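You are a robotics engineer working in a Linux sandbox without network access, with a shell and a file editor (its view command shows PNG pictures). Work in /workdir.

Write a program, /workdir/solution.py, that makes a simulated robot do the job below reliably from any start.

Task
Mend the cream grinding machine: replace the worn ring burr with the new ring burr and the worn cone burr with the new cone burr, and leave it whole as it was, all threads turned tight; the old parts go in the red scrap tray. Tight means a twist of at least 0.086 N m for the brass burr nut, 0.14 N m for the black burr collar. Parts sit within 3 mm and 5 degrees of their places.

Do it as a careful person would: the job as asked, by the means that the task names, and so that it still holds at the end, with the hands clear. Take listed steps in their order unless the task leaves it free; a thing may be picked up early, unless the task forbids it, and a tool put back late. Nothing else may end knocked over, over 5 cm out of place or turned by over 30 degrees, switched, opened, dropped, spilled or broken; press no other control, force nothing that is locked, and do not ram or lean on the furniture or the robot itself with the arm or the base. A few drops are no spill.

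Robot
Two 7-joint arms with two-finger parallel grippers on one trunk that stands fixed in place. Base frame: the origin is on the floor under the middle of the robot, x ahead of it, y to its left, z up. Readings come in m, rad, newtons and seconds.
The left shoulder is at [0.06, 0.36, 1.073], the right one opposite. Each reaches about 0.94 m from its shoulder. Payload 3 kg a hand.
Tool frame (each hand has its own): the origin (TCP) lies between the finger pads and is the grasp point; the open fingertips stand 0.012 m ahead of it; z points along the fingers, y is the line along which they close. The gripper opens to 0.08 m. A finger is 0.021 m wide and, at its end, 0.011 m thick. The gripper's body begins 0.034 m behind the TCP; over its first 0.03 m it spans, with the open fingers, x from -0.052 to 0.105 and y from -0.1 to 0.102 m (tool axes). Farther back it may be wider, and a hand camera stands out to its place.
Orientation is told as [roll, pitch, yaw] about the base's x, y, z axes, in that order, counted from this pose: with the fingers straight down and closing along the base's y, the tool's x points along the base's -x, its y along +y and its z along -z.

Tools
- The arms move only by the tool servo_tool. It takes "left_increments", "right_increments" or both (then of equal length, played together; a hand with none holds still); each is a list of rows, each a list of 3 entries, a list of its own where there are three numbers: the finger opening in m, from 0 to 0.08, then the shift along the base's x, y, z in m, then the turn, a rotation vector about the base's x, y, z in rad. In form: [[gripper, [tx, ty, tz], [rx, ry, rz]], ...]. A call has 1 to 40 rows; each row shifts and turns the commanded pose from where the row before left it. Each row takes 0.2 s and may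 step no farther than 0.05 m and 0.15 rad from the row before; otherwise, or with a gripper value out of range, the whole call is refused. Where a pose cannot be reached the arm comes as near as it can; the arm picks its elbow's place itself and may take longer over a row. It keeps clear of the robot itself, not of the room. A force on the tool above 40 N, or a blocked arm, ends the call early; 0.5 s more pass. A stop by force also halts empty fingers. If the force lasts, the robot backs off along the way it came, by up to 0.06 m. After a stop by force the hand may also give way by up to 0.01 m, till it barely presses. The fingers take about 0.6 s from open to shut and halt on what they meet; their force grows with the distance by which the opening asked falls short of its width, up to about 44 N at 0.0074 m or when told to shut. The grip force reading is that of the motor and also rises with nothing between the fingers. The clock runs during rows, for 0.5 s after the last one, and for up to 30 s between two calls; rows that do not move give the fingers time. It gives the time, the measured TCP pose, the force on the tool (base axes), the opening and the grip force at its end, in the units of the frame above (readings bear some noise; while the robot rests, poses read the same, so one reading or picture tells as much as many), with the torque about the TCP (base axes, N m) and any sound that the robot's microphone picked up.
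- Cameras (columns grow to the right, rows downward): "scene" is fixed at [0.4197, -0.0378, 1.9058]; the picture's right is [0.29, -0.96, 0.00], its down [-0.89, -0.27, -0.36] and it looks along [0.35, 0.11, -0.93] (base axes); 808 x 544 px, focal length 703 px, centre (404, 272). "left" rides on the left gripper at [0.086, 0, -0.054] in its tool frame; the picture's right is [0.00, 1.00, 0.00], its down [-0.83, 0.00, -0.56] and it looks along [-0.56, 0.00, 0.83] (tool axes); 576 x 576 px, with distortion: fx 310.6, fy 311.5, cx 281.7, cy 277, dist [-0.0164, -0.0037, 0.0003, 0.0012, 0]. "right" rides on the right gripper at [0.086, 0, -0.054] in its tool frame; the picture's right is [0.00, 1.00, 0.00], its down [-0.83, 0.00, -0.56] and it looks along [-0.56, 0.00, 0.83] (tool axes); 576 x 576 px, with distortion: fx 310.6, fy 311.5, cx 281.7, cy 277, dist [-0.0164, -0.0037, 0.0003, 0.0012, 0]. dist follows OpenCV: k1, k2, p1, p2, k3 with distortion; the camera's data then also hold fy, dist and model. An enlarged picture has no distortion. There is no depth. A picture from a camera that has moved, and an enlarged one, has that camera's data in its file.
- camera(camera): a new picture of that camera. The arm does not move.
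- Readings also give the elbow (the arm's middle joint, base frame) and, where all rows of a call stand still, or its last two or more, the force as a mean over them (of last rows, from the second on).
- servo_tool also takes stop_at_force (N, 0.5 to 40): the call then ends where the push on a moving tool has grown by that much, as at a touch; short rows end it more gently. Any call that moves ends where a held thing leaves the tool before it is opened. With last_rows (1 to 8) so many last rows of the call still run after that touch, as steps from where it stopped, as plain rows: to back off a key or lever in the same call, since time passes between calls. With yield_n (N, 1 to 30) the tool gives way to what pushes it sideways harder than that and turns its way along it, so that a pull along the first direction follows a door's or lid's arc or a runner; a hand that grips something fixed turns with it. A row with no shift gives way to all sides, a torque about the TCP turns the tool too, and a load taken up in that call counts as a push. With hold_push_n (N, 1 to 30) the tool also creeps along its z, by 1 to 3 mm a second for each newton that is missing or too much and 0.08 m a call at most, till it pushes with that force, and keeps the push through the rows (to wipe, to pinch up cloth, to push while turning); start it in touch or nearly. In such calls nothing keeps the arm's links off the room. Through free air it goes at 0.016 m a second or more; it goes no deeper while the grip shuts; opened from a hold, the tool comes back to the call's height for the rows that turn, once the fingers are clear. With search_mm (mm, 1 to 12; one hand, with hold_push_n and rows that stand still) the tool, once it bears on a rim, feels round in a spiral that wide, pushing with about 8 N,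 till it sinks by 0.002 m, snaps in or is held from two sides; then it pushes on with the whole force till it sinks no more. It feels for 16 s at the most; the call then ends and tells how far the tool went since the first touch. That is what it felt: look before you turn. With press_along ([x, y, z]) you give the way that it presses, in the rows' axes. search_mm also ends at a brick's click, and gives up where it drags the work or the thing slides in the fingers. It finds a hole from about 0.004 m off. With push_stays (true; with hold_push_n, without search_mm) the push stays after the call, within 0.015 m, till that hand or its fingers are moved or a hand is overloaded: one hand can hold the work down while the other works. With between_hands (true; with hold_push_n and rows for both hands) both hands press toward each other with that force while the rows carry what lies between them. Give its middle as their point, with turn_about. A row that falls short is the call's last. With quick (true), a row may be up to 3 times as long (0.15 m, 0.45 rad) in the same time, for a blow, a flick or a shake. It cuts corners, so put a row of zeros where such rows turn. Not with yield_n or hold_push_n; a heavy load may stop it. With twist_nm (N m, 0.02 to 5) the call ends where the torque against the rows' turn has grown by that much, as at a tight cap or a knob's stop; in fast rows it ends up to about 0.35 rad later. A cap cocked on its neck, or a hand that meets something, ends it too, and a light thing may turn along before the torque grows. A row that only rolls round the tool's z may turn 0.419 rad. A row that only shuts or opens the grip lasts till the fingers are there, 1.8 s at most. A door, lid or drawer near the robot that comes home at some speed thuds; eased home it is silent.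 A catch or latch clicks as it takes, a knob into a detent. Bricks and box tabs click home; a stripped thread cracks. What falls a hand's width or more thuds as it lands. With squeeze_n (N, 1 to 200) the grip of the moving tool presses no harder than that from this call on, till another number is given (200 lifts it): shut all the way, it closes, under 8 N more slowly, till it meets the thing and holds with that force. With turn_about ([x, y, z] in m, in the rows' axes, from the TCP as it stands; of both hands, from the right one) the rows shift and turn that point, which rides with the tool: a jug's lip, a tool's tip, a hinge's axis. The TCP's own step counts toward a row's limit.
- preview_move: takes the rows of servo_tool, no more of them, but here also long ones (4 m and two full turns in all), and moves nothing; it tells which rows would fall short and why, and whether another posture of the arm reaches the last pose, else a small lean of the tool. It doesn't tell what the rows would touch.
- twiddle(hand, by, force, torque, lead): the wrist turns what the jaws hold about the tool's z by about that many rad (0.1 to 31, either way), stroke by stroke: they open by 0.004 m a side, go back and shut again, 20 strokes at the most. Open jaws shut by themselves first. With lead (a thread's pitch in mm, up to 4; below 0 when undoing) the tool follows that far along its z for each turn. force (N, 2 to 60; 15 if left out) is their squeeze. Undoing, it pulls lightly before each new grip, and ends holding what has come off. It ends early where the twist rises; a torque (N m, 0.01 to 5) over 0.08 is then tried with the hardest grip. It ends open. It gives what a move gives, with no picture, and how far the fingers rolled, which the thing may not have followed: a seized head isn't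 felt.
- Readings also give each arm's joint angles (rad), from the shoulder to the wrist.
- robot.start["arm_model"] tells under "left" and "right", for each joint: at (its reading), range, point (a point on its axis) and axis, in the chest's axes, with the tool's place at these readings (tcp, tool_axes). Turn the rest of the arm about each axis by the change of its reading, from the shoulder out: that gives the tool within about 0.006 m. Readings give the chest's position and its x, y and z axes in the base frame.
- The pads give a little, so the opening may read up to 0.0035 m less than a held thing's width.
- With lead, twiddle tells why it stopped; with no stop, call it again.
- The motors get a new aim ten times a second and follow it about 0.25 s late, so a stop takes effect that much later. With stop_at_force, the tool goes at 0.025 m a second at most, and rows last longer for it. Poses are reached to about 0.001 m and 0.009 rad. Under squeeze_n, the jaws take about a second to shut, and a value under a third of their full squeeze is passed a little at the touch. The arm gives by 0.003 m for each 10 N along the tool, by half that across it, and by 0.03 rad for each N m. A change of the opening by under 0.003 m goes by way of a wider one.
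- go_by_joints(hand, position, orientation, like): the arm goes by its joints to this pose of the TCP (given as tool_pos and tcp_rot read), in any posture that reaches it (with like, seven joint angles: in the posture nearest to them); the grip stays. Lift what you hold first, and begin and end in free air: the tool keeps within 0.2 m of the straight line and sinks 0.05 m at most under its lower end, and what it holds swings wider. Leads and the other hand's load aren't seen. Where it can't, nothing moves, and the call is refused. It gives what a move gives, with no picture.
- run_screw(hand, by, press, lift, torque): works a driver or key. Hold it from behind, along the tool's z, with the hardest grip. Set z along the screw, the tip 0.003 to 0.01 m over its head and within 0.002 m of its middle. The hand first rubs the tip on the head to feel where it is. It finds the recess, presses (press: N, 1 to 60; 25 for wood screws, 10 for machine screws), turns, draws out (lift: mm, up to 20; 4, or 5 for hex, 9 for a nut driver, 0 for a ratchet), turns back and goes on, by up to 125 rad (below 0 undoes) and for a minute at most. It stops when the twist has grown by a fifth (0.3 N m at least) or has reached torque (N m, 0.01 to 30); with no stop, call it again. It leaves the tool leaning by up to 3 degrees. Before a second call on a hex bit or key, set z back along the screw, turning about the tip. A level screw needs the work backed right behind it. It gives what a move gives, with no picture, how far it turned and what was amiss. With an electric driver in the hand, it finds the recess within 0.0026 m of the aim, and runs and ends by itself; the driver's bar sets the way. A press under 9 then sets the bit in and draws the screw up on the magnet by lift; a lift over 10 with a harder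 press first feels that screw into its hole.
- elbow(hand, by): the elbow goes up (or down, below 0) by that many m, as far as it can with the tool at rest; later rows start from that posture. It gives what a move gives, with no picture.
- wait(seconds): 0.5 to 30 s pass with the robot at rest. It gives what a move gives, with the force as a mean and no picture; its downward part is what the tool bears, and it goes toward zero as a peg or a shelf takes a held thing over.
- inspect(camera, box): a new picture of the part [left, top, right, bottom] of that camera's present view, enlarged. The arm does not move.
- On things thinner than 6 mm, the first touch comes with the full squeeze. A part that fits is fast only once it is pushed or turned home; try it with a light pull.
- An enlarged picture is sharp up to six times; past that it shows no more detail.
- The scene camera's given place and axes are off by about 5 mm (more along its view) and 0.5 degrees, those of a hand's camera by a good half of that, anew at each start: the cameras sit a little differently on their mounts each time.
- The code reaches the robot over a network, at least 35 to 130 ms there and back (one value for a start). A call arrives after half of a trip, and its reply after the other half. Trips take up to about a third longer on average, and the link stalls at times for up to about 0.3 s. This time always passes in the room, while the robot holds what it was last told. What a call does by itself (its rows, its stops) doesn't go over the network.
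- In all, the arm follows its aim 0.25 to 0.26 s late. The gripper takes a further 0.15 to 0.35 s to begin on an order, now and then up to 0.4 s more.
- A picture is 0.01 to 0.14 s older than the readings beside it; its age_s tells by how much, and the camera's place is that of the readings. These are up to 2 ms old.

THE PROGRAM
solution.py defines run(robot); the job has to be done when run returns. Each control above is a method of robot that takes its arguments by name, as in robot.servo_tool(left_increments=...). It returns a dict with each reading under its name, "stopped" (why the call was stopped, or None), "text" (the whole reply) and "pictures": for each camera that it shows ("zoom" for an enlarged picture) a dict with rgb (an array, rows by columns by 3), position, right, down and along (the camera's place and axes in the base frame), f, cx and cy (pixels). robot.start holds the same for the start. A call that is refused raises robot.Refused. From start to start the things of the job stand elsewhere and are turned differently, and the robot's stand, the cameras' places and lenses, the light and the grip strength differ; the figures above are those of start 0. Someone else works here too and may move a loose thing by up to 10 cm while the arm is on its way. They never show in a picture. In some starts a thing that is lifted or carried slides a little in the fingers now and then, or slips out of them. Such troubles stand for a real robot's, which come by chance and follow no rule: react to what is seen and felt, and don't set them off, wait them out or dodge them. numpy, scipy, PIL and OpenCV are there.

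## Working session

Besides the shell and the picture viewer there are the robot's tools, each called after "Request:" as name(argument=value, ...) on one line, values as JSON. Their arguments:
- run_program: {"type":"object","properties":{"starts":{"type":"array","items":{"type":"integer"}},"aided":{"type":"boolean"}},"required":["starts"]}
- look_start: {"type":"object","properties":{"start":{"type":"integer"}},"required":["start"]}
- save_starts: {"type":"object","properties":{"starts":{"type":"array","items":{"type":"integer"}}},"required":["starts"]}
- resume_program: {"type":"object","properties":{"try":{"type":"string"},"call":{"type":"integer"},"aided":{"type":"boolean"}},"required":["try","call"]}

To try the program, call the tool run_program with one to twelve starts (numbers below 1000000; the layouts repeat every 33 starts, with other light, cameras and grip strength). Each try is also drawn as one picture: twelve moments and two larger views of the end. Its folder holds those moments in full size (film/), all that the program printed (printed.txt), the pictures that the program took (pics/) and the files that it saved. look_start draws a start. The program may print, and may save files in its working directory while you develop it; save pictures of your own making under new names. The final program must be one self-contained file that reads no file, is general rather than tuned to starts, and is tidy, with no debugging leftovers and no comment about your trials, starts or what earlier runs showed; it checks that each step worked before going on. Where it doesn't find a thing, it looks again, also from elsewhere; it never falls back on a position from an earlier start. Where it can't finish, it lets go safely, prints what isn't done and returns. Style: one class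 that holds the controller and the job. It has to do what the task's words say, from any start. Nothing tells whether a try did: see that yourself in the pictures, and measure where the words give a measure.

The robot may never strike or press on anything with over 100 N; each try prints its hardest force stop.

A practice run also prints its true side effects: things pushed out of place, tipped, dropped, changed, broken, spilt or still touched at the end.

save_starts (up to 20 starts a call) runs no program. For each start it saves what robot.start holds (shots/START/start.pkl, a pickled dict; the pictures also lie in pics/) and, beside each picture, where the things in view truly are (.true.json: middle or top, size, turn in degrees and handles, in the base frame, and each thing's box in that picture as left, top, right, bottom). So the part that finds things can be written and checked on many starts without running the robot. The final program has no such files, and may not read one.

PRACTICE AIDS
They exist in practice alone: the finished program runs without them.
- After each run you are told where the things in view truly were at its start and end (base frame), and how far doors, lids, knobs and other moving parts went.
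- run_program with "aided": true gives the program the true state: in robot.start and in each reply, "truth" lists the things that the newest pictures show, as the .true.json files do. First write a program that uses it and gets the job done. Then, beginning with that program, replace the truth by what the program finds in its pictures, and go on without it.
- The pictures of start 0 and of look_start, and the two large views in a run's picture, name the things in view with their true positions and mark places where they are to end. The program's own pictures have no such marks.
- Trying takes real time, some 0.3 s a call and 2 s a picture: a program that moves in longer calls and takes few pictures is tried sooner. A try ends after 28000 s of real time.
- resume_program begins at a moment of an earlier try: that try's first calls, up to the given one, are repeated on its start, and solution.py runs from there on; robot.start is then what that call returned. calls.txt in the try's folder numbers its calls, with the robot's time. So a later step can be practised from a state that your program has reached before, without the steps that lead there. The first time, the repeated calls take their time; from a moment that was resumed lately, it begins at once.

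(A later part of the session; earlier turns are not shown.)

```bash
cd /workdir && cat src/05_pictures.py
```

```text
# ---------------------------------------------------------------------- outlines in pictures

def prepared(picture, shift=(0, 0, 0), turn=(0, 0, 0)):
    """A picture without distortion, its camera put right by a shift and a turn in its own axes."""
    rgb, f = picture["rgb"], picture["f"]
    centre = np.array([picture["cx"], picture["cy"]])
    if "dist" in picture:
        lens = [np.array([[f, 0, centre[0]], [0, fy, centre[1]], [0, 0, 1]])
                for fy in (picture["fy"], f)]
        rgb = cv2.undistort(rgb, lens[0], np.array(picture["dist"]), None, lens[1])
    axes = np.array([picture["right"], picture["down"], picture["along"]])
    return dict(rgb=rgb, f=f, centre=centre, edges={}, eye=picture["position"] + shift @ axes,
                axes=Rotation.from_rotvec(turn).as_matrix() @ axes)


def project(view, points):
    """Pixels, as complex numbers, at which the points appear."""
    seen = (points - view["eye"]) @ view["axes"].T
    scale = view["f"] / np.maximum(seen[..., 2], 1e-3)
    return complex(*view["centre"]) + (seen[..., 0] + 1j * seen[..., 1]) * scale


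def on_level(view, pixels, height):
    """The points at this height that appear at the pixels."""
    flat = (np.asarray(pixels) - complex(*view["centre"])) / view["f"]
    rays = np.stack([flat.real, flat.imag, np.ones(flat.shape)], -1) @ view["axes"]
    return view["eye"] + rays * ((height - view["eye"][2]) / np.minimum(rays[..., 2:], -1e-3))


def in_picture(view, pixels, margin=2):
    rows, columns = view["rgb"].shape[:2]
    return (pixels.real > margin) & (pixels.real < columns - margin) \
        & (pixels.imag > margin) & (pixels.imag < rows - margin)


def sample(image, pixels):
    pixels = np.atleast_2d(pixels) - (0.5 + 0.5j)
    return cv2.remap(image, pixels.real.astype(np.float32), pixels.imag.astype(np.float32),
                     cv2.INTER_LINEAR)


def edge_field(view, blur):
    """For each pixel the square of the colour gradient as a complex number: raw, and levelled."""
    if blur not in view["edges"]:
        lab = cv2.cvtColor(view["rgb"].astype(np.float32) / 255, cv2.COLOR_RGB2Lab)
        lab = cv2.GaussianBlur(lab * np.float32([1, 1.4, 1.4]), (0, 0), blur)
        across, down = (cv2.Sobel(lab, -1, k, 1 - k) * (blur / 8) for k in (1, 0))
        raw = np.dstack([(across ** 2 - down ** 2).sum(2), (2 * across * down).sum(2)])
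        size = np.hypot(raw[..., 0], raw[..., 1])
        around = cv2.blur(np.sqrt(size), (int(8 * blur) + 1,) * 2) ** 2
        view["edges"][blur] = raw, raw / (size + around + 0.3)[..., None]
    return view["edges"][blur]


def edge_strength(field, pixels, normals):
    """How strongly the picture changes along the normals (unit complex numbers) at the pixels."""
    found = sample(field, pixels)
    return found[..., 0] * (normals ** 2).real + found[..., 1] * (normals ** 2).imag


def outline(pieces, eye, hiding=()):
    """The visible edges of a stack of round pieces, each given as (kind, height of its foot).

    Gives pairs of points a short way apart along the edges, in the frame of the stack."""
    distance, bearing = np.hypot(*eye[:2]), np.arctan2(eye[1], eye[0])
    step = max(r for kind, _ in pieces for r, _, _ in PROFILES[kind]) / 13000
    marks = []
    for kind, lift in pieces:
        corners = np.array(PROFILES[kind]) * (0.001, 0.001, 1) + (0, lift, 0)
        for k, (r, z, look) in enumerate(corners):
            if look == HIDDEN:
                continue
            angles = np.linspace(0, 2 * np.pi, max(int(2 * np.pi * r / step), 24), endpoint=False)
            before, after = corners[k] - corners[k - 1], corners[(k + 1) % len(corners)] - corners[k]
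            if look == ROUNDED:
                facing = [side[1] * (distance * np.cos(angles - bearing) - r) - side[0] * (eye[2] - z)
                          for side in (before, after)]
                angles = angles[facing[0] * facing[1] < 0]
            marks += [[(r, angle, z), (r, angle + 0.01, z)] for angle in angles]
            flare, rise, change = after
            if look + change != HIDDEN and rise > 0.002:
                limb = (r - flare / rise * (z - eye[2])) / distance
                shares = np.arange(step / 2, rise, step) / rise if abs(limb) < 1 else []
                marks += [[(r + s * flare, bearing + side * np.arccos(limb), z + s * rise)
                           for s in (share, share + 0.01)] for share in shares for side in (-1, 1)]
    r, angle, z = np.moveaxis(np.array(marks), -1, 0)
    marks = np.stack([r * np.cos(angle), r * np.sin(angle), z], -1)
    solid = np.zeros((1100, 200), np.uint8)  # a half section, four pixels to the mm
    for kind, lift in (*pieces, *hiding):
        corners = np.array(PROFILES[kind])[:, :2] + (0, 1000 * lift + 10)
        cv2.fillPoly(solid, [np.round(corners * 4).astype(np.int32)], 1)
    solid = cv2.erode(solid, np.ones((3, 3), np.uint8))
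    towards = eye - marks[:, 0]
    towards /= np.linalg.norm(towards, axis=1, keepdims=True)
    way = marks[:, :1] + towards[:, None] * np.arange(0.001, 0.09, 0.001)[:, None]
    rows = np.clip(np.round(way[..., 2] * 4000 + 40).astype(int), 0, 1099)
    columns = np.minimum(np.round(np.hypot(way[..., 0], way[..., 1]) * 4000).astype(int), 199)
    return marks[~solid[rows, columns].any(1)]


def placed_outline(view, pieces, foot, axis, hiding=()):
    turn = standing(axis)
    return foot + outline(pieces, (view["eye"] - foot) @ turn, hiding) @ turn.T


def in_pixels(view, marks):
    """Pixels and unit normals of an outline."""
    pixels = project(view, marks)
    along = pixels[:, 1] - pixels[:, 0]
    return pixels[:, 0], 1j * along / np.maximum(np.abs(along), 1e-9)


def match(view, marks, shifts, blur):
    """How well the outline, moved by each of the shifts, lies on edges of the picture."""
    _, normals = in_pixels(view, marks)
    field = edge_field(view, blur)[1]
    return np.concatenate([
        edge_strength(field, project(view, marks[:, 0] + shifts[k:k + 4000, None]), normals).mean(1)
        for k in range(0, len(shifts), 4000)])


def nearest_edges(view, marks, reach, blur):
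    """For each point of an outline: the edge within reach (px), its normal and how plain it is."""
    pixels, normals = in_pixels(view, marks)
    steps = np.linspace(-reach, reach, 21)
    probes = pixels[:, None] + normals[:, None] * steps
    raw, levelled = (edge_strength(field, probes, normals[:, None]) for field in edge_field(view, blur))
    raw = np.sqrt(np.maximum(raw, 0))
    peak = (raw[:, 1:-1] > raw[:, :-2]) & (raw[:, 1:-1] >= raw[:, 2:])
    plain = np.where(peak & in_picture(view, probes[:, 1:-1]), np.maximum(levelled[:, 1:-1], 0), 0)
    best = np.argmax(plain * (1 - 0.6 * (steps[1:-1] / reach) ** 2), axis=1)
    each = np.arange(len(best))
    before, at, after = (raw[each, best + k] for k in range(3))
    between = 0.5 * (after - before) / np.maximum(2 * at - before - after, 1e-9)
    offset = steps[best + 1] + np.clip(between, -0.5, 0.5) * (steps[1] - steps[0])
    return pixels + normals * offset, normals, plain[each, best]


def adjust(view, outline_at, guess, spread, reaches):
    """Find the numbers with which outline_at(numbers) lies best on the picture's edges.

    They are expected at zero, give or take spread. Gives them and the share of it that was seen."""
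    numbers, spread = np.array(guess, float), np.array(spread)
    marks = outline_at(numbers)
    pixel_size = np.mean((marks[:, 0] - view["eye"]) @ view["axes"][2]) / view["f"]
    for reach in reaches:
        edges, normals, plain = nearest_edges(view, marks, reach, 1.2 if reach < 7 else 2.5)
        for _ in range(3):
            pixels = project(view, marks[:, 0])
            miss = ((edges - pixels) / normals).real
            slopes = np.array([((project(view, outline_at(numbers + change)[:, 0]) - pixels) / normals).real
                               for change in 1e-4 * np.eye(len(spread))]).T / 1e-4
            weights = plain ** 2 / (1 + (miss / (0.3 * reach)) ** 2)
            weights *= 30 / len(miss) / max(0.00015 / pixel_size, 0.5) ** 2
            numbers += np.linalg.solve((slopes.T * weights) @ slopes + np.diag(spread ** -2.0),
                                       (slopes.T * weights) @ miss - numbers / spread ** 2)
            marks = outline_at(numbers)
    plain = nearest_edges(view, marks, reaches[-1], 1.2)[2]
    return numbers, np.mean(np.clip(plain / 0.4, 0, 1) ** 2)


def coarseness(view, marks):
    """The blur (px) with which to look for an outline, and the step (m) that goes with it."""
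    size = np.std(project(view, marks[:, 0]))
    blur = 5.0 if size > 60 else 2.5 if size > 25 else 1.2
    return blur, 1.3 * blur * np.mean((marks[:, 0] - view["eye"]) @ view["axes"][2]) / view["f"]


def locate(view, pieces, foot, axis, spread, hiding=()):
    """Find a stack near this foot and axis; spread tells how near: sideways, in height, in tilt.

    Gives its foot, its axis and the share of its outline that was seen."""
    turn = standing(axis)
    points = outline(pieces, (view["eye"] - foot) @ turn, hiding)
    if len(points) < 10 or np.mean(in_picture(view, project(view, foot + points[:, 0] @ turn.T))) < 0.3:
        return foot, axis, 0.0
    middle = np.mean(points[:, 0, 2]) * UP
    pivot = foot + turn @ middle

    def leaning(numbers):
        return turn @ Rotation.from_rotvec([*numbers[3:], 0]).as_matrix()

    def placed(numbers, points):
        return pivot + numbers[:3] + (points - middle) @ leaning(numbers).T

    sigmas = np.array(spread)[[0, 0, 1, 2, 2]]
    blur, step = coarseness(view, placed(np.zeros(5), points))
    shifts = lattice(2.5 * sigmas[:3], max(step, (np.prod(5 * sigmas[:3]) / 12000) ** (1 / 3)))
    leans = lattice(2 * sigmas[3:], max(1.2 * step / np.std(points[:, 0], 0).max(), sigmas[3] / 1.01))
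    score = np.array([match(view, placed(np.r_[0, 0, 0, lean], points[::2]), shifts, blur)
                      for lean in (leans if sigmas[3] > 0.05 else [(0, 0)])])
    k, j = np.unravel_index(np.argmax(score - 0.004 * np.sum((shifts / sigmas[:3]) ** 2, 1)), score.shape)
    guess = np.r_[shifts[j], leans[k] if sigmas[3] > 0.05 else (0, 0)]
    for reaches in ((2.4, 2.4, 1.6), (1.6, 1.0, 0.6)):
        points = outline(pieces, middle + (view["eye"] - pivot - guess[:3]) @ leaning(guess), hiding)
        guess, seen = adjust(view, lambda numbers: placed(numbers, points), guess, sigmas,
                             np.maximum(blur * np.array(reaches), 2.0))
    return placed(guess, np.zeros(3)), leaning(guess)[:, 2], seen


def locate_any_way_up(view, kind, middle, spread):
    """Like locate, for a part that may lie in any way about this middle."""
    piece, half = [(kind, 0.0)], SHAPES[kind]["height"] / 2
    blur, step = coarseness(view, placed_outline(view, piece, middle, UP))
    shifts = lattice((2 * spread, 2 * spread, 0.0), max(1.3 * step, spread / 6)) @ view["axes"]
    heights = np.linspace(1, -1, 160)
    bearings = 2.4 * np.arange(160)
    tried = []
    for axis in np.c_[np.sqrt(1 - heights ** 2)[:, None] * np.c_[np.cos(bearings), np.sin(bearings)], heights]:
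        foot = middle - half * axis
        score = match(view, placed_outline(view, piece, foot, axis)[::2], shifts, 1.6 * blur)
        tried.append((score.max() + 0.03 * axis[2], foot + shifts[np.argmax(score)], axis))
    tried.sort(key=lambda each: -each[0])
    found = [locate(view, piece, foot, axis, (0.002, 0.003, 0.09)) for _, foot, axis in tried[:12]]
    foot, axis, _ = max(found, key=lambda each: each[2] + 0.03 * each[1][2])
    return locate(view, piece, foot, axis, (0.002, 0.002, 0.09))


def sweep(view, pieces, middle, halves):
    """The place on a level stretch at which an upright stack fits the picture best."""
    shifts = lattice((0.03, 0.03, 0.0), 0.003)
    best = (-1.0, middle)
    for tile in middle + lattice((*halves, 0.0), 0.06):
        if in_picture(view, project(view, tile + 0.15 * UP), -30):
            score = match(view, placed_outline(view, pieces, tile, UP)[::4], shifts, 1.6)
            best = max(best, (score.max(), tile + shifts[np.argmax(score)]), key=lambda pair: pair[0])
    return best


def rectangle(half_x, half_y, height, shift=0.0):
    """The outline of a level rectangle, without its rounded corners."""
    marks = []
    for side, share in itertools.product((-1, 1), np.linspace(-0.85, 0.85, 24)):
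        marks.append([(shift + side * half_x, s * half_y, height) for s in (share, share + 0.01)])
        marks.append([(shift + s * half_x, side * half_y, height) for s in (share, share + 0.01)])
    return np.array(marks)


def fit_flat(views, marks, middle, halves, yaws):
    """The place and yaw at which an outline that stands level fits the pictures best."""
    shifts = lattice((*halves, 0.0), 0.003)
    for blur in (2.5, 1.2):
        outlines = [middle + marks @ turned(yaw).T for yaw in yaws]
        score = np.array([sum(match(view, each, shifts, blur) for view in views) for each in outlines])
        k, j = np.unravel_index(np.argmax(score), score.shape)
        middle, yaw = middle + shifts[j], yaws[k]
        shifts, yaws = lattice((0.004, 0.004, 0.0), 0.001), yaw + np.linspace(-1, 1, 9) * (yaws[1] - yaws[0])
    return middle, yaw, score.max()


def tint(rgb):
    """Brightness, redness and blueness, as logarithms."""
    red, green, blue = np.moveaxis(np.log(rgb.astype(np.float32) + 8), -1, 0)
    return np.stack([green, red - green, blue - green], -1)


def covered(view, points):
    """A mask of the pixels inside the hull of the points."""
    pixels = project(view, points)
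    mask = np.zeros(view["rgb"].shape[:2], np.uint8)
    cv2.fillConvexPoly(mask, cv2.convexHull(np.c_[pixels.real, pixels.imag].astype(np.int32)), 1)
    return mask > 0


def blobs(likeness, radius):
    """Indices and scores of the round patches of this radius (in cells), the best first."""
    means = []
    for size in (int(radius), int(1.8 * radius)):
        disc = cv2.getStructuringElement(cv2.MORPH_ELLIPSE, (2 * size + 1,) * 2).astype(np.float32)
        means.append(cv2.filter2D(likeness, -1, disc / disc.sum()))
    score = 1.9 * means[0] - 2.0 * means[1]
    peaks = (score == cv2.dilate(score, np.ones((2 * int(radius) + 1,) * 2))) & (score > 0.03)
    return sorted(zip(np.flatnonzero(peaks), score[peaks]), key=lambda pair: -pair[1])


def mount_error(sightings):
    """From several sightings (view, point) of one point: the point, and what is amiss with the
    camera's place and axes."""
    first = sightings[0][1]
    slopes, misses = [np.diag(1 / np.repeat([0.05, 0.002, 0.004], 3))], [np.zeros(9)]
    for view, point in sightings:
        seen = view["axes"] @ (point - view["eye"])
        ray = seen / np.linalg.norm(seen)
        weight = (np.eye(3) - 0.7 * np.outer(ray, ray)) / (0.0006 * np.linalg.norm(seen))
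        slopes.append(weight @ np.hstack([view["axes"], -np.eye(3), np.cross(np.eye(3), seen).T]))
        misses.append(weight @ view["axes"] @ (point - first))
    found = np.linalg.lstsq(np.vstack(slopes), np.concatenate(misses), rcond=None)[0]
    return first + found[:3], found[3:6], found[6:]


class BurrChange:
    """Drives the robot through the job."""

    def __init__(self, robot):
        self.robot = robot
        self.now = dict(robot.start)
        chest = np.array(self.now["chest position"])
        self.shoulder = {h: chest + self.now["arm_model"][h]["point"][0] for h in HANDS}
        self.rest = {h: np.r_[self.shoulder[h] + [0.42, 0.04 * side, 0.03], 0, 0, 0]
                     for h, side in zip(HANDS, (1, -1))}
        self.lens = {camera: prepared(picture) for camera, picture in self.now["pictures"].items()}
        self.bias = {camera: np.zeros(3) for camera in self.lens}  # makes both hands agree
        self.mount_error = {camera: (np.zeros(3), np.zeros(3)) for camera in self.lens}
        self.board_tint = {}
        self.aim = {h: self.measured(h) for h in HANDS}
        self.mount = {h: ((self.lens[h]["eye"] - self.aim[h][:3]) @ tool_axes(self.aim[h]),
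                          self.lens[h]["axes"] @ tool_axes(self.aim[h])) for h in HANDS}
        self.opening = {h: 0.08 for h in HANDS}
        self.held = {h: None for h in HANDS}
        self.in_hand = {}  # foot and axis of the held part, in the tool frame
        self.machine = self.board = self.tray = None
        self.machine_yaw = self.board_yaw = self.tray_yaw = self.hopper_yaw = 0.0
        self.fitted = list(OLD_BUILD)
        self.perched = {}  # foot of a part that is on the shaft but not home or not tight
        self.loose = {}  # foot and axis of the parts that lie about
```

```bash
cd /workdir && cat src/10_motion.py src/20_plan.py
```

```text
    # ------------------------------------------------------------------ moving

    def azimuth(self, hand, place):
        offset = np.asarray(place)[..., :2] - self.shoulder[hand][:2]
        return np.arctan2(offset[..., 1], offset[..., 0])

    def measured(self, hand):
        """The hand's pose as read, with the yaw unwrapped by the last joint."""
        pose = np.r_[self.now[hand + "_tool_pos"] + self.bias[hand], self.now[hand + "_tcp_rot"]]
        last_joint = self.now[hand + "_joint angles"][6]
        rough = self.azimuth(hand, pose) + (last_joint if hand == "left" else -last_joint)
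        pose[5] += 2 * np.pi * np.round((rough - pose[5]) / (2 * np.pi))
        return pose

    def servo(self, hand, poses, **options):
        """Play one row for each pose. Returns why the arm stopped short, or None."""
        for first in range(0, len(poses), 40):
            way = np.array([self.aim[hand], *poses[first:first + 40]])
            shifts = np.diff(np.round(way[:, :3], 4), axis=0)
            turns = (rotation(way[1:]) * rotation(way[:-1]).inv()).as_rotvec()
            rows = [[self.opening[hand], np.round(s, 4).tolist(), np.round(t, 5).tolist()]
                    for s, t in zip(shifts, turns)]
            reply = self.robot.servo_tool(**{hand + "_increments": rows}, **options)
            self.now.update(reply)
            stop = reply["stopped"] or ("out of reach" if "out of reach" in reply["text"] else None)
            if not stop:
                self.aim[hand] = way[-1]
                continue
            here = self.measured(hand)
            line = way[-1] - way[0]
            if "row's line" in stop and np.any(line[:3]):
                here = way[0] + line * ((here - way[0])[:3] @ line[:3]) / (line[:3] @ line[:3])
            self.aim[hand] = here
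            return stop
        return None

    def travel(self, hand, goals, speed=0.2, turn=0.14, settle=1, **options):
        """Go straight from goal to goal, then stand still for some rows."""
        poses, at = [], self.aim[hand]
        for goal in np.atleast_2d(goals):
            change = goal - at
            rows = max(np.linalg.norm(change[:3]) / (speed * ROW_TIME),
                       np.linalg.norm(change[3:]) / turn)
            rows = int(np.ceil(rows - 1e-6))
            poses += [at + change * (k + 1) / rows for k in range(rows)]
            at = goal
        return self.servo(hand, poses + [at] * settle, **options)

    def feel(self, hand, height, force=3.0, speed=0.012):
        """Go up or down by this height. True if the hand met something on the way."""
        goal = raised(self.aim[hand], height)
        return self.travel(hand, goal, speed, settle=0, stop_at_force=force) is not None

    def home_in(self, hand, goal, tolerance=0.0005):
        """Steer the measured pose onto the goal in spite of the friction in the joints."""
        self.travel(hand, goal, speed=0.08, settle=2)
        for gain in (0.8, 0.6, 0.6, 0.5):
            error = goal - self.measured(hand)
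            if np.linalg.norm(error[:2]) < tolerance and np.abs(error[2:5]).max() < 0.008 \
                    and abs(error[2]) < 0.001:
                break
            self.travel(hand, self.aim[hand] + gain * error)

    def set_fingers(self, hand, opening, **options):
        self.opening[hand] = float(np.clip(opening, 0.0, 0.08))
        self.servo(hand, [self.aim[hand]], **options)
        return self.now[hand + "_width"]

    def grip(self, hand, name, squeeze=30):
        """Shut the fingers. True if what they hold is as wide as the part."""
        self.set_fingers(hand, 0.0, squeeze_n=squeeze)
        for _ in range(3):
            if self.now[hand + "_grasp_force"] > 0.6 * min(squeeze, 30):
                break
            self.servo(hand, [self.aim[hand]] * 2)
        return self.holds(hand, name)

    def holds(self, hand, name):
        return abs(self.now[hand + "_width"] - shape_of(name)["width"]) < 0.004

    def release(self, hand, gap=0.012):
        self.held[hand] = None
        self.set_fingers(hand, self.now[hand + "_width"] + gap)

    def force(self, hand):
        """The mean force on the resting tool."""
        self.servo(hand, [self.aim[hand]] * 3)
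        return np.array(self.now[hand + "_mean force"])

    def feel_round(self, hand, width):
        """Press the held part down lightly and feel for the way in."""
        self.servo(hand, [self.aim[hand]] * 2, hold_push_n=8, search_mm=width)
        self.aim[hand] = self.measured(hand)

    # ------------------------------------------------------------------ room and reach

    def wrist(self, hand, poses):
        """Where the wrist is when it is turned towards the shoulder."""
        along = tool_axes(poses)[..., 2]
        flange = poses[..., :3] - WRIST_BACK * along
        inward = self.shoulder[hand] - flange
        inward -= along * np.sum(inward * along, -1, keepdims=True)
        return flange + WRIST_SIDE * inward / np.linalg.norm(inward, axis=-1, keepdims=True)

    def reach(self, hand, poses):
        """How much arm length is to spare in each pose."""
        return ARM_LENGTH - np.linalg.norm(self.wrist(hand, poses) - self.shoulder[hand], axis=-1)

    def within_reach(self, hand, pose):
        """The pose, drawn towards the shoulder as far as needed."""
        pose = np.array(pose)
        inward = self.shoulder[hand][:2] - pose[:2]
        while self.reach(hand, pose) < 0.003:
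            pose[:2] += 0.002 * inward / np.linalg.norm(inward)
        return pose

    def fitters(self):
        """The hands that can work straight over the shaft."""
        poses = np.array([[*raised(self.machine, height), 0, 0, 0] for height in (0.13, 0.225)])
        return [hand for hand in HANDS if self.reach(hand, poses).min() > 0.004]

    def turns_of(self, hand, place, count=23):
        return self.azimuth(hand, place) + np.linspace(*YAW_RANGE[hand], count)

    @staticmethod
    def hand_points(poses, opening):
        """Points on the fingers and on the rest of the hand, for each pose."""
        def shell(xs, ys, zs):
            grid = np.array(list(itertools.product(xs, ys, zs)))
            rim = np.isin(grid[:, 0], (xs[0], xs[-1])) | np.isin(grid[:, 1], (ys[0], ys[-1]))
            return grid[rim | (grid[:, 2] == zs[-1])]
        fingers = [(x, side * (opening / 2 + thick * part), z)
                   for z, thick in ((FINGER_TIP, 0.011), (-0.008, 0.017), (-0.022, 0.027))
                   for x in (-0.0105, 0.0, 0.0105) for side in (-1, 1) for part in (0, 1)]
        across = np.linspace(-0.102, 0.102, 11)
        body = np.vstack([shell(np.linspace(-0.052, 0.04, 5), across, [-0.06, -0.034]),
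                          shell([-0.056, 0.0, 0.056], across[::2], [-0.15, -0.12, -0.09]),
                          shell([0.06, 0.083, 0.106], [-0.025, 0.0, 0.025], [-0.1, -0.07, -0.034])])
        axes = np.swapaxes(tool_axes(poses), 1, 2)
        return [poses[:, None, :3] + np.array(points) @ axes for points in (fingers, body)]

    def ground(self, points):
        """The height of the table, the board, the tray's floor or the machine at each point."""
        level = np.full(np.shape(points)[:-1], self.machine[2])
        if self.board is not None:
            level[~within(points, self.board, self.board_yaw, BOARD_HALF)] -= BOARD_THICKNESS
        if self.tray is not None:
            level[within(points, self.tray, self.tray_yaw, TRAY_HALF)] = self.tray[2] + TRAY_FLOOR
        for middle, halves, yaw, _, top in self.machine_boxes()[1::-1]:
            level[within(points, middle, yaw, halves)] = top
        return level

    def machine_boxes(self):
        return [(self.machine + turned(self.machine_yaw) @ ((a + b) / 2, (c + d) / 2, 0),
                 ((b - a) / 2, (d - c) / 2), self.machine_yaw, 0, self.machine[2] + top)
                for a, b, c, d, top in MACHINE_BOXES]

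    def obstacles(self, without=()):
        """Upright rounded boxes: middle, half sizes, yaw, rounding and top."""
        found = self.machine_boxes()
        found += [(self.machine, (0, 0), 0, radius, self.machine[2] + top)
                  for radius, top in ((0.028, 0.122), (0.004, 0.149))]
        parts = {name: (raised(self.machine, shape_of(name)["seat"]), UP) for name in self.fitted}
        parts.update({name: (foot, UP) for name, foot in self.perched.items()}, **self.loose)
        for name, (foot, axis) in parts.items():
            if name not in without:
                shape = shape_of(name)
                found += [(end, (0, 0), 0, shape["radius"], end[2] + shape["radius"] * np.hypot(*axis[:2]))
                          for end in (foot, foot + axis * shape["height"])]
        if self.tray is not None:
            for k, side in itertools.product((0, 1), (-1, 1)):
                halves, offset = np.array(TRAY_HALF), np.zeros(3)
                offset[k], halves[k] = side * (halves[k] - 0.003), 0.003
                found.append((self.tray + turned(self.tray_yaw) @ offset, halves, self.tray_yaw, 0,
                              self.tray[2] + TRAY_HEIGHT))
        behind_board = self.machine + turned(self.machine_yaw) @ (0.72, 0, 0)
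        return found + [(behind_board, (0.5, 2.0), self.machine_yaw, 0, self.machine[2] + 0.26)]

    @staticmethod
    def distance(points, obstacles):
        """Signed distance from each point to the nearest obstacle."""
        nearest = np.full(points.shape[:-1], np.inf)
        for middle, halves, yaw, rounding, top in obstacles:
            outside = np.abs((points - middle) @ turned(yaw))[..., :2] - halves
            flat = np.hypot(*np.moveaxis(np.maximum(outside, 0), -1, 0)) - rounding \
                + np.minimum(outside.max(-1), 0)
            above = points[..., 2] - top
            nearest = np.minimum(nearest, np.hypot(np.maximum(flat, 0), np.maximum(above, 0))
                                 + np.minimum(np.maximum(flat, above), 0))
        return nearest

    def room(self, hand, poses, opening, target=None, load=None):
        """The least gap between the arm (with its load) and the things round it, for each pose.

        The hand may touch the target."""
        poses = np.atleast_2d(poses)
        fingers, body = self.hand_points(poses, opening)
        others = self.obstacles(without=(target, load))
        gaps = [self.distance(fingers, others).min(1), self.distance(body, others).min(1),
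                body[..., 2].min(1) - self.machine[2]]
        wrist = self.wrist(hand, poses)[:, None]
        elbow = self.shoulder[hand] + (wrist - self.shoulder[hand]) * 0.4 + 0.04 * UP
        forearm = wrist + (elbow - wrist) * np.linspace(0, 0.6, 5)[:, None]
        gaps.append(self.distance(forearm, others).min(1) - 0.075)
        if load:
            shape = shape_of(load)
            angles = np.linspace(0, 2 * np.pi, 12, endpoint=False)
            rim = np.c_[np.cos(angles), np.sin(angles), 0 * angles] * shape["radius"]
            rim = np.vstack([rim, [0, 0, 0]]) - shape["grip"] * UP
            gaps.append(self.distance(poses[:, None, :3] + rim, others).min(1))
        return np.min(gaps, 0)

    def poses_at(self, hand, place, opening, tilts=UPRIGHT):
        """Poses with the TCP at this place, or as much higher as the tilt asks for."""
        poses = np.array([[*place, *tilt, yaw] for tilt in tilts for yaw in self.turns_of(hand, place)])
        poses[:, 2] += np.abs(np.sin(poses[:, 3:5])) @ (opening / 2, 0.007)
        return poses

    def handiest(self, hand, poses, opening, target=None, load=None, cost=None):
        """The best of the poses: (merit, pose), or None if none will do."""
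        if cost is None:
            cost = np.abs(poses[:, 3:5]) @ (0.05, 0.03) + 0.004 * poses[:, 3:5].any(1)
        spare = np.minimum(self.reach(hand, poses), self.reach(hand, raised(poses, 0.06)))
        poses, cost, spare = (each[spare > 0.004] for each in (poses, cost, spare))
        if not len(poses):
            return None
        room = self.room(hand, poses, opening, target, load)
        merit = np.minimum(room, 0.018) + 0.3 * np.minimum(spare, 0.015) - cost \
            - 0.0006 * np.abs(poses[:, 5] - self.azimuth(hand, poses))
        merit[room < 0.003] = -np.inf
        best = np.argmax(merit)
        return (merit[best], poses[best]) if np.isfinite(merit[best]) else None

    def pick_pose(self, hand, name):
        """How the hand can best get at a loose part: (merit, pose), or None."""
        shape = shape_of(name)
        foot, axis = self.loose[name]
        opening = shape["width"] + 0.02
        if lean_of(axis) > 0.1:
            return self.righting_pose(hand, name)
        for tilts in (UPRIGHT, PITCHED, LEANING):
            poses = self.poses_at(hand, raised(foot, shape["grip"]), opening, tilts)
            option = self.handiest(hand, poses, opening, target=name)
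            if option and option[0] > (0.009 if tilts is UPRIGHT else 0.0):
                break
        return option

    def righting_pose(self, hand, name):
        """How to grip a part that leans or lies, so that a turn about the closing line rights it."""
        shape = shape_of(name)
        foot, axis = self.loose[name]
        opening = shape["width"] + 0.02
        low, high = self.turns_of(hand, foot, 2)
        poses, askew = [], []
        for half_turns in range(-3, 4):
            yaw = np.arctan2(axis[1], axis[0]) + np.pi * half_turns
            lean = lean_of(axis) * (-1) ** half_turns
            for pitch in [lean] * (abs(lean) < 0.8) + list(np.linspace(-0.8, 0.8, 17)):
                if low < yaw < high:
                    poses.append([0, 0, 0, 0, pitch, yaw])
                    askew.append(lean - pitch)
        poses, askew = np.array(poses), np.array(askew)
        poses[:, :3] = foot + (shape["grip"] - 0.006) * axis - 0.006 * tool_axes(poses)[..., 2]
        tips = self.hand_points(poses, opening)[0]
        lift = np.maximum(np.max(self.ground(tips) + 0.002 - tips[..., 2], 1), 0)
        poses[:, 2] += lift
        remains = np.abs(askew + np.clip(-askew, *LOW_PITCH_RANGE))
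        return self.handiest(hand, poses, opening, target=name,
                             cost=0.015 * np.abs(askew) + 0.004 * (askew != 0) + 0.03 * remains + lift)

    def righting_pitches(self, hand):
        """Pitches of the tool at which the held part can be set down, the best first."""
        axis = self.in_hand[hand][1]
        askew = np.arctan2(-axis[0], -axis[2])
        if abs(askew) < 0.1:
            return [0.0, -0.15, 0.15]
        best = np.clip(-askew, *LOW_PITCH_RANGE)
        return [best, best + 0.2 * np.sign(askew), best - 0.2 * np.sign(askew)]

    def bare_board(self, name, gap):
        """Places on the board at which a part stands this far from all else."""
        radius = shape_of(name)["radius"]
        halves = np.array(BOARD_HALF) - radius - 0.01
        spots = self.board + lattice((*halves, 0.0), 0.012) @ turned(self.board_yaw).T
        spots = spots[~within(spots, self.tray, self.tray_yaw, TRAY_HALF)]
        gaps = self.distance(raised(spots, 0.005), self.obstacles(without=(name,))) - radius
        return spots[gaps > gap], gaps[gaps > gap]

    def spot_merits(self, name, takers):
        """Places to set a part down at, and how well each keeps it out of the way."""
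        shape = shape_of(name)
        spots, gaps = self.bare_board(name, 0.012)
        merit = np.minimum(gaps, 0.075) - 0.1 * np.linalg.norm(spots - self.machine, axis=1)
        for other, (foot, _) in self.loose.items():
            if other == name or (self.in_tray(other) and name != "hopper"):
                continue
            wanted = 0.17 if "hopper" in (name, other) else 0.1
            merit -= 0.5 * np.maximum(wanted - np.linalg.norm(spots - foot, axis=1), 0)
            options = [option for option in (self.pick_pose(h, other) for h in HANDS) if option]
            if options and not self.in_tray(other):
                pose = max(options, key=lambda option: option[0])[1]
                points = np.hstack(self.hand_points(pose[None], 0.08))[0]
                points = points[points[:, 2] < self.machine[2] + shape["height"] + 0.01]
                near = np.linalg.norm(spots[:, None, :2] - points[:, :2], axis=2).min(1, initial=1)
                merit[near < shape["radius"] + 0.015] -= 0.1
        tcp = np.c_[raised(spots, shape["grip"]), np.zeros((len(spots), 3))]
        spare = {hand: self.reach(hand, tcp) for hand in HANDS}
        if len(self.fitters()) == 1 and name in OLD_BUILD and name in NEW_BUILD:
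            merit -= np.maximum(np.minimum(*spare.values()) + 0.04, 0)  # where burrs change hands
        merit[np.max([spare[hand] for hand in takers], 0) < 0.012] -= 1.0
        return spots, merit

    def free_spot(self, hand, name, takers):
        """The pose in which to set the held part down so that one of the takers can fetch it."""
        shape = shape_of(name)
        opening = shape["width"] + 0.02
        spots, merit = self.spot_merits(name, takers)
        options = []
        for rank, pitch in enumerate(self.righting_pitches(hand)):
            found = 0
            for k in np.argsort(-merit):
                place = raised(spots[k], shape["grip"])
                here = self.handiest(hand, self.poses_at(hand, place, opening, [(0.0, pitch)]),
                                     opening, target=name)
                if here is None:
                    continue
                later = [self.handiest(h, self.poses_at(h, place, opening), opening, target=name)
                         for h in takers]
                later = max([option[0] for option in later if option], default=-0.25)
                options.append((merit[k] + 2 * (here[0] + later) - 0.1 * (rank > 0), here[1]))
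                found += 1 if later > -0.25 else 0.1
                if found >= 12:
                    break
            if options and max(option[0] for option in options) > -0.1:
                break
        return max(options, key=lambda option: option[0])[1] if options else None

    def tray_pose(self, hand, name):
        """The pose in which to set a worn part into the tray, or None if there is none."""
        shape = shape_of(name)
        opening = shape["width"] + 0.012
        pitch = self.righting_pitches(hand)[0]
        first = not any(self.in_tray(other) for other in self.loose)
        options = []
        for spot in lattice((0.017, 0.041, 0.0), 0.008):
            place = raised(self.tray + turned(self.tray_yaw) @ spot, TRAY_FLOOR + shape["grip"])
            poses = self.poses_at(hand, place, opening, [(r, p + pitch) for r, p in SLIGHT])
            option = self.handiest(hand, poses, opening, load=name)
            if option:
                options.append((option[0] + 0.5 * first * abs(spot[1]), option[1]))
        return max(options, key=lambda option: option[0])[1] if options else None

    def in_tray(self, name):
        if name not in self.loose:
            return False
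        foot, axis = self.loose[name]
        middle = foot + axis * shape_of(name)["height"] / 2
        return within(middle, self.tray, self.tray_yaw, np.array(TRAY_HALF) - 0.012)

    def go(self, hand, goal, target=None):
        """Rise as high as needed, cross over and sink to the goal. False if that was cut short."""
        other = HANDS[hand == "left"]
        if np.linalg.norm(self.aim[other][:3] - self.rest[other][:3]) > 0.02 \
                and goal is not self.rest[hand]:
            self.go(other, self.rest[other])
        start, load = self.aim[hand], self.held[hand]
        share = np.linspace(0, 1, 25)[:, None]
        opening = max(self.opening[hand], self.now[hand + "_width"])
        at_ends = self.room(hand, np.array([start, goal]), opening, target, load)
        for level in np.arange(min(start[2], goal[2]), self.machine[2] + 0.45, 0.01):
            ends = np.array([start, goal])
            ends[:, 2] = np.maximum(ends[:, 2], level)
            ends = np.array([self.within_reach(hand, end) for end in ends])
            way = ends[0] + share * (ends[1] - ends[0])
            progress = share[:, 0] * np.linalg.norm((ends[1] - ends[0]) * [1, 1, 0, 0.1, 0.1, 0.1])
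            needed = np.minimum(at_ends[0] + 0.3 * progress, at_ends[1] + 0.3 * progress[::-1])
            if np.all(self.room(hand, way, opening, target, load) >= np.minimum(needed - 0.001, 0.018)):
                break
        if load is None:
            return self.travel(hand, [*ends, goal], speed=0.22, settle=2) is None
        stop = self.travel(hand, ends, speed=0.15, settle=0) or self.travel(hand, goal, 0.06, settle=2)
        return stop is None and self.holds(hand, load)
```

```bash
cd /workdir && cat src/30_see.py
```

```text
    # ------------------------------------------------------------------ seeing

    def view(self, camera, picture):
        view = prepared(picture, *self.mount_error[camera])
        view.update(eye=view["eye"] + self.bias[camera], camera=camera)
        return view

    def picture(self, camera):
        return self.view(camera, self.robot.camera(camera=camera)["pictures"][camera])

    def lens_at(self, hand, pose):
        """The hand's camera as it stands in this pose."""
        place, axes = self.mount[hand]
        return dict(self.lens[hand], eye=pose[:3] + tool_axes(pose) @ place,
                    axes=axes @ tool_axes(pose).T)

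    def close_up(self, camera, middle, radius):
        """An enlarged picture of a ball round a point, or of what lies nearest to it."""
        lens = self.lens_at(camera, self.measured(camera)) if camera in HANDS else self.lens[camera]
        rows, columns = lens["rgb"].shape[:2]
        pixel = project(lens, middle)
        half = np.clip(lens["f"] * radius / abs((middle - lens["eye"]) @ lens["axes"][2]), 48, 270)
        x, y = np.clip([pixel.real, pixel.imag], half, [columns - half, rows - half])
        box = [int(edge) for edge in (x - half, y - half, x + half, y + half)]
        return self.view(camera, self.robot.inspect(camera=camera, box=box)["pictures"]["zoom"])

    def view_pose(self, hand, point, distance, pitch, yaw, aside=0.0):
        """The pose in which the camera has the point ahead of it, or this angle aside."""
        pose = np.array([0, 0, 0, 0, pitch, yaw], float)
        lens = self.lens_at(hand, pose)
        pose[:3] = point - lens["eye"] - distance * np.array([np.sin(aside), 0, np.cos(aside)]) @ lens["axes"]
        return pose

    def in_sight(self, eye, point, without=()):
        """Whether nothing stands between the eye and a point."""
        way = point + (eye - point) * np.linspace(0, 0.6, 40)[:, None]
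        return self.distance(way, self.obstacles(without)[:-1]).min() > 0

    def look_over(self, hand, point, distance, without=()):
        """Take the hand to where it has a free view of the point. False if it can't."""
        poses = np.array([self.view_pose(hand, point, distance, pitch, self.azimuth(hand, point) + yaw)
                          for yaw in (0, -0.9, 0.9, -1.7, 1.7, sum(YAW_RANGE[hand]) * 2)
                          for pitch in (0.3, 0.55)])
        fit = (self.reach(hand, poses) > 0.005) & (self.room(hand, poses, 0.08) > 0.03)
        for pose in poses[fit]:
            if self.in_sight(self.lens_at(hand, pose)["eye"], raised(point, 0.01), without):
                self.opening[hand] = 0.08
                return self.go(hand, pose)
        return False

    def find_machine(self):
        """Get a first idea of where the machine stands."""
        stack = stack_of(("collar", "hopper"))
        for attempt, level in enumerate((0.75, 0.75, 0.72, 0.78)):
            sightings = [(*sweep(self.picture(camera), stack, np.array([0.72, 0, level]), (0.25, 0.45)),
                          camera) for camera in self.lens]
            for _, foot, camera in sorted(sightings, key=lambda sighting: -sighting[0]):
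                view = self.close_up(camera, raised(foot, 0.16), 0.09)
                foot, _, seen = locate(view, stack, foot, UP, (0.005, 0.008, 0.001))
                if seen > 0.6:
                    self.machine = foot
                    return
            for hand, side in zip(HANDS, (1, -1)):
                pose = [0.5, side * (0.22 + 0.04 * attempt), 1.2, 0, 0, -side * 0.25 * (attempt + 1)]
                self.travel(hand, np.array(pose), settle=2)
        raise RuntimeError("the machine is nowhere to be seen")

    def calibration_poses(self, hand, point, count):
        """Poses from which a look at the point tells most about the camera's mount."""
        poses = np.array([self.view_pose(hand, point, *view) for view in itertools.product(
            (0.17, 0.25), (-0.3, 0.0, 0.4), self.azimuth(hand, point) + np.linspace(-1.8, 1.8, 7),
            (-0.3, 0.0, 0.3))])
        poses = poses[(self.reach(hand, poses) > 0.01) & (self.room(hand, poses, 0.08) > 0.025)]
        gains = []
        for pose in poses:
            lens = self.lens_at(hand, pose)
            seen = lens["axes"] @ (point - lens["eye"])
            slope = np.hstack([lens["axes"], np.eye(3), 2 * np.cross(np.eye(3), seen)])
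            slope *= np.array([[1.0], [1.0], [0.15]]) / seen[2]
            gains.append(slope.T @ slope)
        known, chosen = np.eye(9) * 0.02, []
        for _ in range(count):
            k = int(np.argmin([np.trace(np.linalg.inv(known + gain)) for gain in gains]))
            known, gains[k] = known + gains[k], 0 * gains[k]
            chosen.append(poses[k])
        return chosen

    def calibrate(self, hand):
        """Look at the hopper from many sides. Puts the camera right; gives the machine's foot."""
        stack = stack_of(("collar", "hopper"))
        foot, sightings = self.machine, []
        poses = self.calibration_poses(hand, raised(foot, 0.18), 10)
        overview = self.view_pose(hand, raised(foot, 0.17), 0.3, 0.0, self.azimuth(hand, foot))
        for pose in [overview, *sorted(poses[:6], key=lambda pose: pose[5]), *poses[6:]]:
            if pose is not overview:
                pose[:3] += foot - self.machine
            self.go(hand, self.within_reach(hand, pose))
            doubt = 0.002 if sightings else 0.01
            view = self.close_up(hand, raised(foot, 0.17), 0.06 + 2.5 * doubt)
            found, _, seen = locate(view, stack, foot, UP, (doubt, doubt, 0.0001))
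            if seen > 0.6:
                foot, _, _ = locate(view, stack, found, UP, (0.003, 0.003, 0.0001))
                sightings.append((view, raised(foot, 0.17)))
            if len(sightings) == 7:
                middle, *self.mount_error[hand] = mount_error(sightings)
                return raised(middle, -0.17)
        raise RuntimeError(f"the {hand} camera does not make out the machine")

    def survey(self):
        """Find the machine, the board, the tray and the new burrs."""
        self.find_machine()
        views = []
        for hand, side in zip(HANDS, (1, -1)):
            foot = self.calibrate(hand)
            if views:
                self.bias[hand] = self.machine - foot
                self.aim[hand] = self.aim[hand] + np.r_[self.bias[hand], 0, 0, 0]
            else:
                self.machine = foot
            pose = self.view_pose(hand, self.machine + [0.02, 0.17 * side, 0], 0.4, 0.3, 0.0)
            self.go(hand, self.within_reach(hand, pose))
            views.append(self.picture(hand))
        body = np.vstack([rectangle(0.049, 0.049, 0.111), rectangle(0.07, 0.0525, 0.012, -0.018)])
        self.machine_yaw = fit_flat(views, body, self.machine, (0, 0), np.radians(range(-180, 180, 4)))[1]
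        self.board, self.board_yaw, seen = fit_flat(
            views, rectangle(*BOARD_HALF, 0.0), self.machine, (0.08, 0.12),
            self.machine_yaw + np.linspace(-0.1, 0.1, 9))
        if seen < 0.5:
            raise RuntimeError("the board cannot be made out")
        for view in views:
            pixels = project(view, self.board + lattice((0.12, 0.3, 0.0), 0.01) @ turned(self.board_yaw).T)
            colours = sample(view["rgb"], pixels[in_picture(view, pixels)])[0]
            self.board_tint[view["camera"]] = np.median(tint(colours), 0)
        if not any(self.spot_tray(view) for view in views[::-1]) and not any(
                self.spot_tray(self.picture(hand)) for hand in self.viewpoints()):
            raise RuntimeError("the scrap tray is nowhere to be seen")
        for name in ("new ring", "new cone"):
            self.search(name)

    def spot_tray(self, view):
        """Look for the red tray in a picture. True if it is there."""
        red = (tint(view["rgb"]) - self.board_tint[view["camera"]])[..., 1] > 0.45
        _, _, sizes, middles = cv2.connectedComponentsWithStats(red.astype(np.uint8))
        for k in 1 + np.argsort(-sizes[1:, cv2.CC_STAT_AREA])[:2]:
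            guess = raised(on_level(view, complex(*middles[k]), self.machine[2] + 0.015), -0.015)
            rim = rectangle(*np.array(TRAY_HALF) - 0.0015, TRAY_HEIGHT)
            middle, yaw, seen = fit_flat([view], rim, guess, (0.03, 0.03), np.radians(range(-90, 90, 4)))
            if seen > 0.45:
                self.tray, self.tray_yaw = middle, yaw
                return True
        return False

    def likeness(self, view, name):
        """For each pixel, how like the part's its colour is."""
        mean, spread = TINTS[name.split()[0]]
        apart = (tint(view["rgb"]) - self.board_tint[view["camera"]] - mean) / spread
        return np.exp(-0.5 * np.sum(apart ** 2, -1)).astype(np.float32)

    def has_colour(self, view, name, foot, axis):
        """Whether the picture has the part's colour where it would show the part."""
        mask = covered(view, surface(name, foot, axis))
        return mask.any() and self.likeness(view, name)[mask].mean() > 0.08

    def look_at(self, hand, name, foot, axis, doubt):
        """Look closely for a loose part near this place. True if it is there."""
        shape, piece = shape_of(name), [(kind_of(name), 0.0)]
        middle = foot + axis * shape["height"] / 2
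        view = self.close_up(hand, middle, np.hypot(shape["radius"], shape["height"] / 2) + 3 * doubt)
        found = locate(view, piece, foot, axis, (doubt, 0.002, 0.05))
        expected = np.linalg.norm(found[0] - foot) < 0.003 and name in self.loose
        if found[2] < 0.8 and self.has_colour(view, name, foot, axis):
            other = locate_any_way_up(view, kind_of(name), middle, doubt)
            if other[2] > max(found[2] + 0.08, 0.65) and self.has_colour(view, name, *other[:2]):
                found = other
        foot, axis, seen = found
        if seen < (0.45 if expected else 0.65) or not self.has_colour(view, name, foot, axis):
            return False
        if kind_of(name) == "ring" and axis[2] < 0:
            foot, axis = foot + axis * shape["height"], -axis
        if lean_of(axis) < 0.1 and abs(foot[2] - self.ground(foot)) < 0.005:
            foot[2] = self.ground(foot)
            foot, axis = locate(view, piece, foot, UP, (0.002, 0.0005, 0.001))[0], UP
        self.loose[name] = (foot, axis)
        return True

    def spot_part(self, hand, name):
        """Look for a loose part anywhere in the hand's view. True if it is there."""
        shape = shape_of(name)
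        view = self.picture(hand)
        halves = np.array(BOARD_HALF) + (0.12, 0.2)
        spots = self.board + lattice((*halves, 0.0), 0.002) @ turned(self.board_yaw).T
        spots[:, 2] = self.ground(spots)
        pixels = project(view, raised(spots, shape["height"] / 2)).reshape(2 * int(halves[0] / 0.002) + 1, -1)
        others = self.obstacles(without=(name,))[:-1]
        ranked = []
        for k, score in blobs(sample(self.likeness(view, name), pixels), shape["radius"] / 0.002)[:25]:
            middle = raised(spots[k], shape["height"] / 2)
            if self.distance(middle, others) > 0.004 and self.in_sight(view["eye"], middle, (name,)):
                marks = placed_outline(view, [(kind_of(name), 0.0)], spots[k], UP)
                shifts = lattice((0.009, 0.009, 0.0), 0.0015)
                fit = match(view, marks, shifts, 1.2)
                ranked.append((score + fit.max(), spots[k] + 0.5 * shifts[np.argmax(fit)]))
        ranked.sort(key=lambda pair: -pair[0])
        return any(self.look_at(hand, name, foot, UP, 0.006) for _, foot in ranked[:3])

    def viewpoints(self, near=None):
        """Take a hand to one good view after another, and give that hand each time."""
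        looks = [] if near is None else [(near, 0.3)]
        looks += [(self.board + turned(self.board_yaw) @ (x, y, 0), distance) for x, y, distance in (
            (0, 0.17, 0.38), (0, -0.17, 0.38), (0.1, 0, 0.3), (-0.14, 0, 0.3), (0.08, 0.1, 0.26),
            (-0.05, 0.1, 0.26), (0, -0.1, 0.26), (0, 0.36, 0.32), (0, -0.36, 0.32))]
        for point, distance in looks:
            for hand in sorted(HANDS, key=lambda h: np.linalg.norm(self.shoulder[h] - point)):
                if self.look_over(hand, point, distance):
                    yield hand
                    break

    def search(self, name, near=None):
        """Look everywhere for a part."""
        self.loose.pop(name, None)
        if not any(self.spot_part(hand, name) for hand in self.viewpoints(near)):
            raise RuntimeError(f"the {name} is nowhere to be seen")

    def look_at_machine(self, hand, name):
        """A close picture of the machine's top, from over a part that is or may be on it."""
        shape = shape_of(name)
        top = shape["seat"] + shape["height"]
        pose = np.r_[raised(self.machine, max(top, 0.15) + 0.04), 0, 0, self.azimuth(hand, self.machine)]
        self.set_fingers(hand, 0.08)
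        self.go(hand, self.within_reach(hand, pose))
        top = max(top, 0.165)
        return self.close_up(hand, raised(self.machine, (top + 0.112) / 2), (top - 0.112) / 2 + 0.024)

    def place_machine(self, view):
        """Measure the machine's place anew. True if it shows the parts that it is thought to."""
        pieces = stack_of(self.fitted[3:]) or BARE_MACHINE + stack_of(self.fitted)
        foot, _, seen = locate(view, pieces, self.machine, UP, (0.0015, 0.0003, 0.0001))
        if seen > 0.6:
            self.machine = np.r_[foot[:2], self.machine[2]]
        return seen > 0.6

    def find_on_machine(self, hand, name, secured=False):
        """Look whether a part is on the machine. If it is home and was secured, it is fitted."""
        shape, piece = shape_of(name), [(kind_of(name), 0.0)]
        view = self.look_at_machine(hand, name)
        home = raised(self.machine, shape["seat"])
        sightings = []
        for lift in np.arange(0, shape["clear"] - shape["seat"], 0.008):
            below = [(kind, seat - shape["seat"] - lift)
                     for kind, seat in BARE_MACHINE + stack_of(self.fitted)]
            found = locate(view, piece, raised(home, lift), UP,
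                           (0.002, 0.003, 0.09) if lift else (0.001, 0.002, 0.04), below)
            if found[0][2] > home[2] - 0.003 and self.has_colour(view, name, *found[:2]):
                sightings.append(found)
                if found[2] > 0.8:
                    break
        foot, axis, seen = max(sightings, key=lambda found: found[2], default=(home, UP, 0.0))
        self.perched.pop(name, None)
        if seen < 0.58:
            return self.look_at(hand, name, raised(self.machine, 0.115), UP, 0.018)
        if secured and np.linalg.norm(foot - home) < 0.002 and lean_of(axis) < 0.06:
            self.fitted.append(name)
            self.place_machine(view)
        else:
            self.perched[name] = foot
        return True

    def look_in_hand(self, hand, name):
        """Measure how the held part sits in the fingers. Gives its foot and its axis."""
        shape, piece = shape_of(name), [(kind_of(name), 0.0)]
        pose = self.measured(hand)
        axes = tool_axes(pose)
        foot, axis = pose[:3] + axes @ self.in_hand[hand][0], axes @ self.in_hand[hand][1]
        middle = foot + axis * shape["height"] / 2
        view = self.close_up(hand, middle, np.hypot(shape["radius"], shape["height"] / 2) + 0.012)
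        found = locate(view, piece, foot, axis, (0.002, 0.003, 0.05))
        if found[2] < 0.7:
            found = max(found, locate(view, piece, foot, axis, (0.004, 0.005, 0.15)), key=lambda f: f[2])
        if found[2] > 0.55:
            foot, axis, _ = found
            self.in_hand[hand] = ((foot - pose[:3]) @ axes, axis @ axes)
        return foot, axis
```

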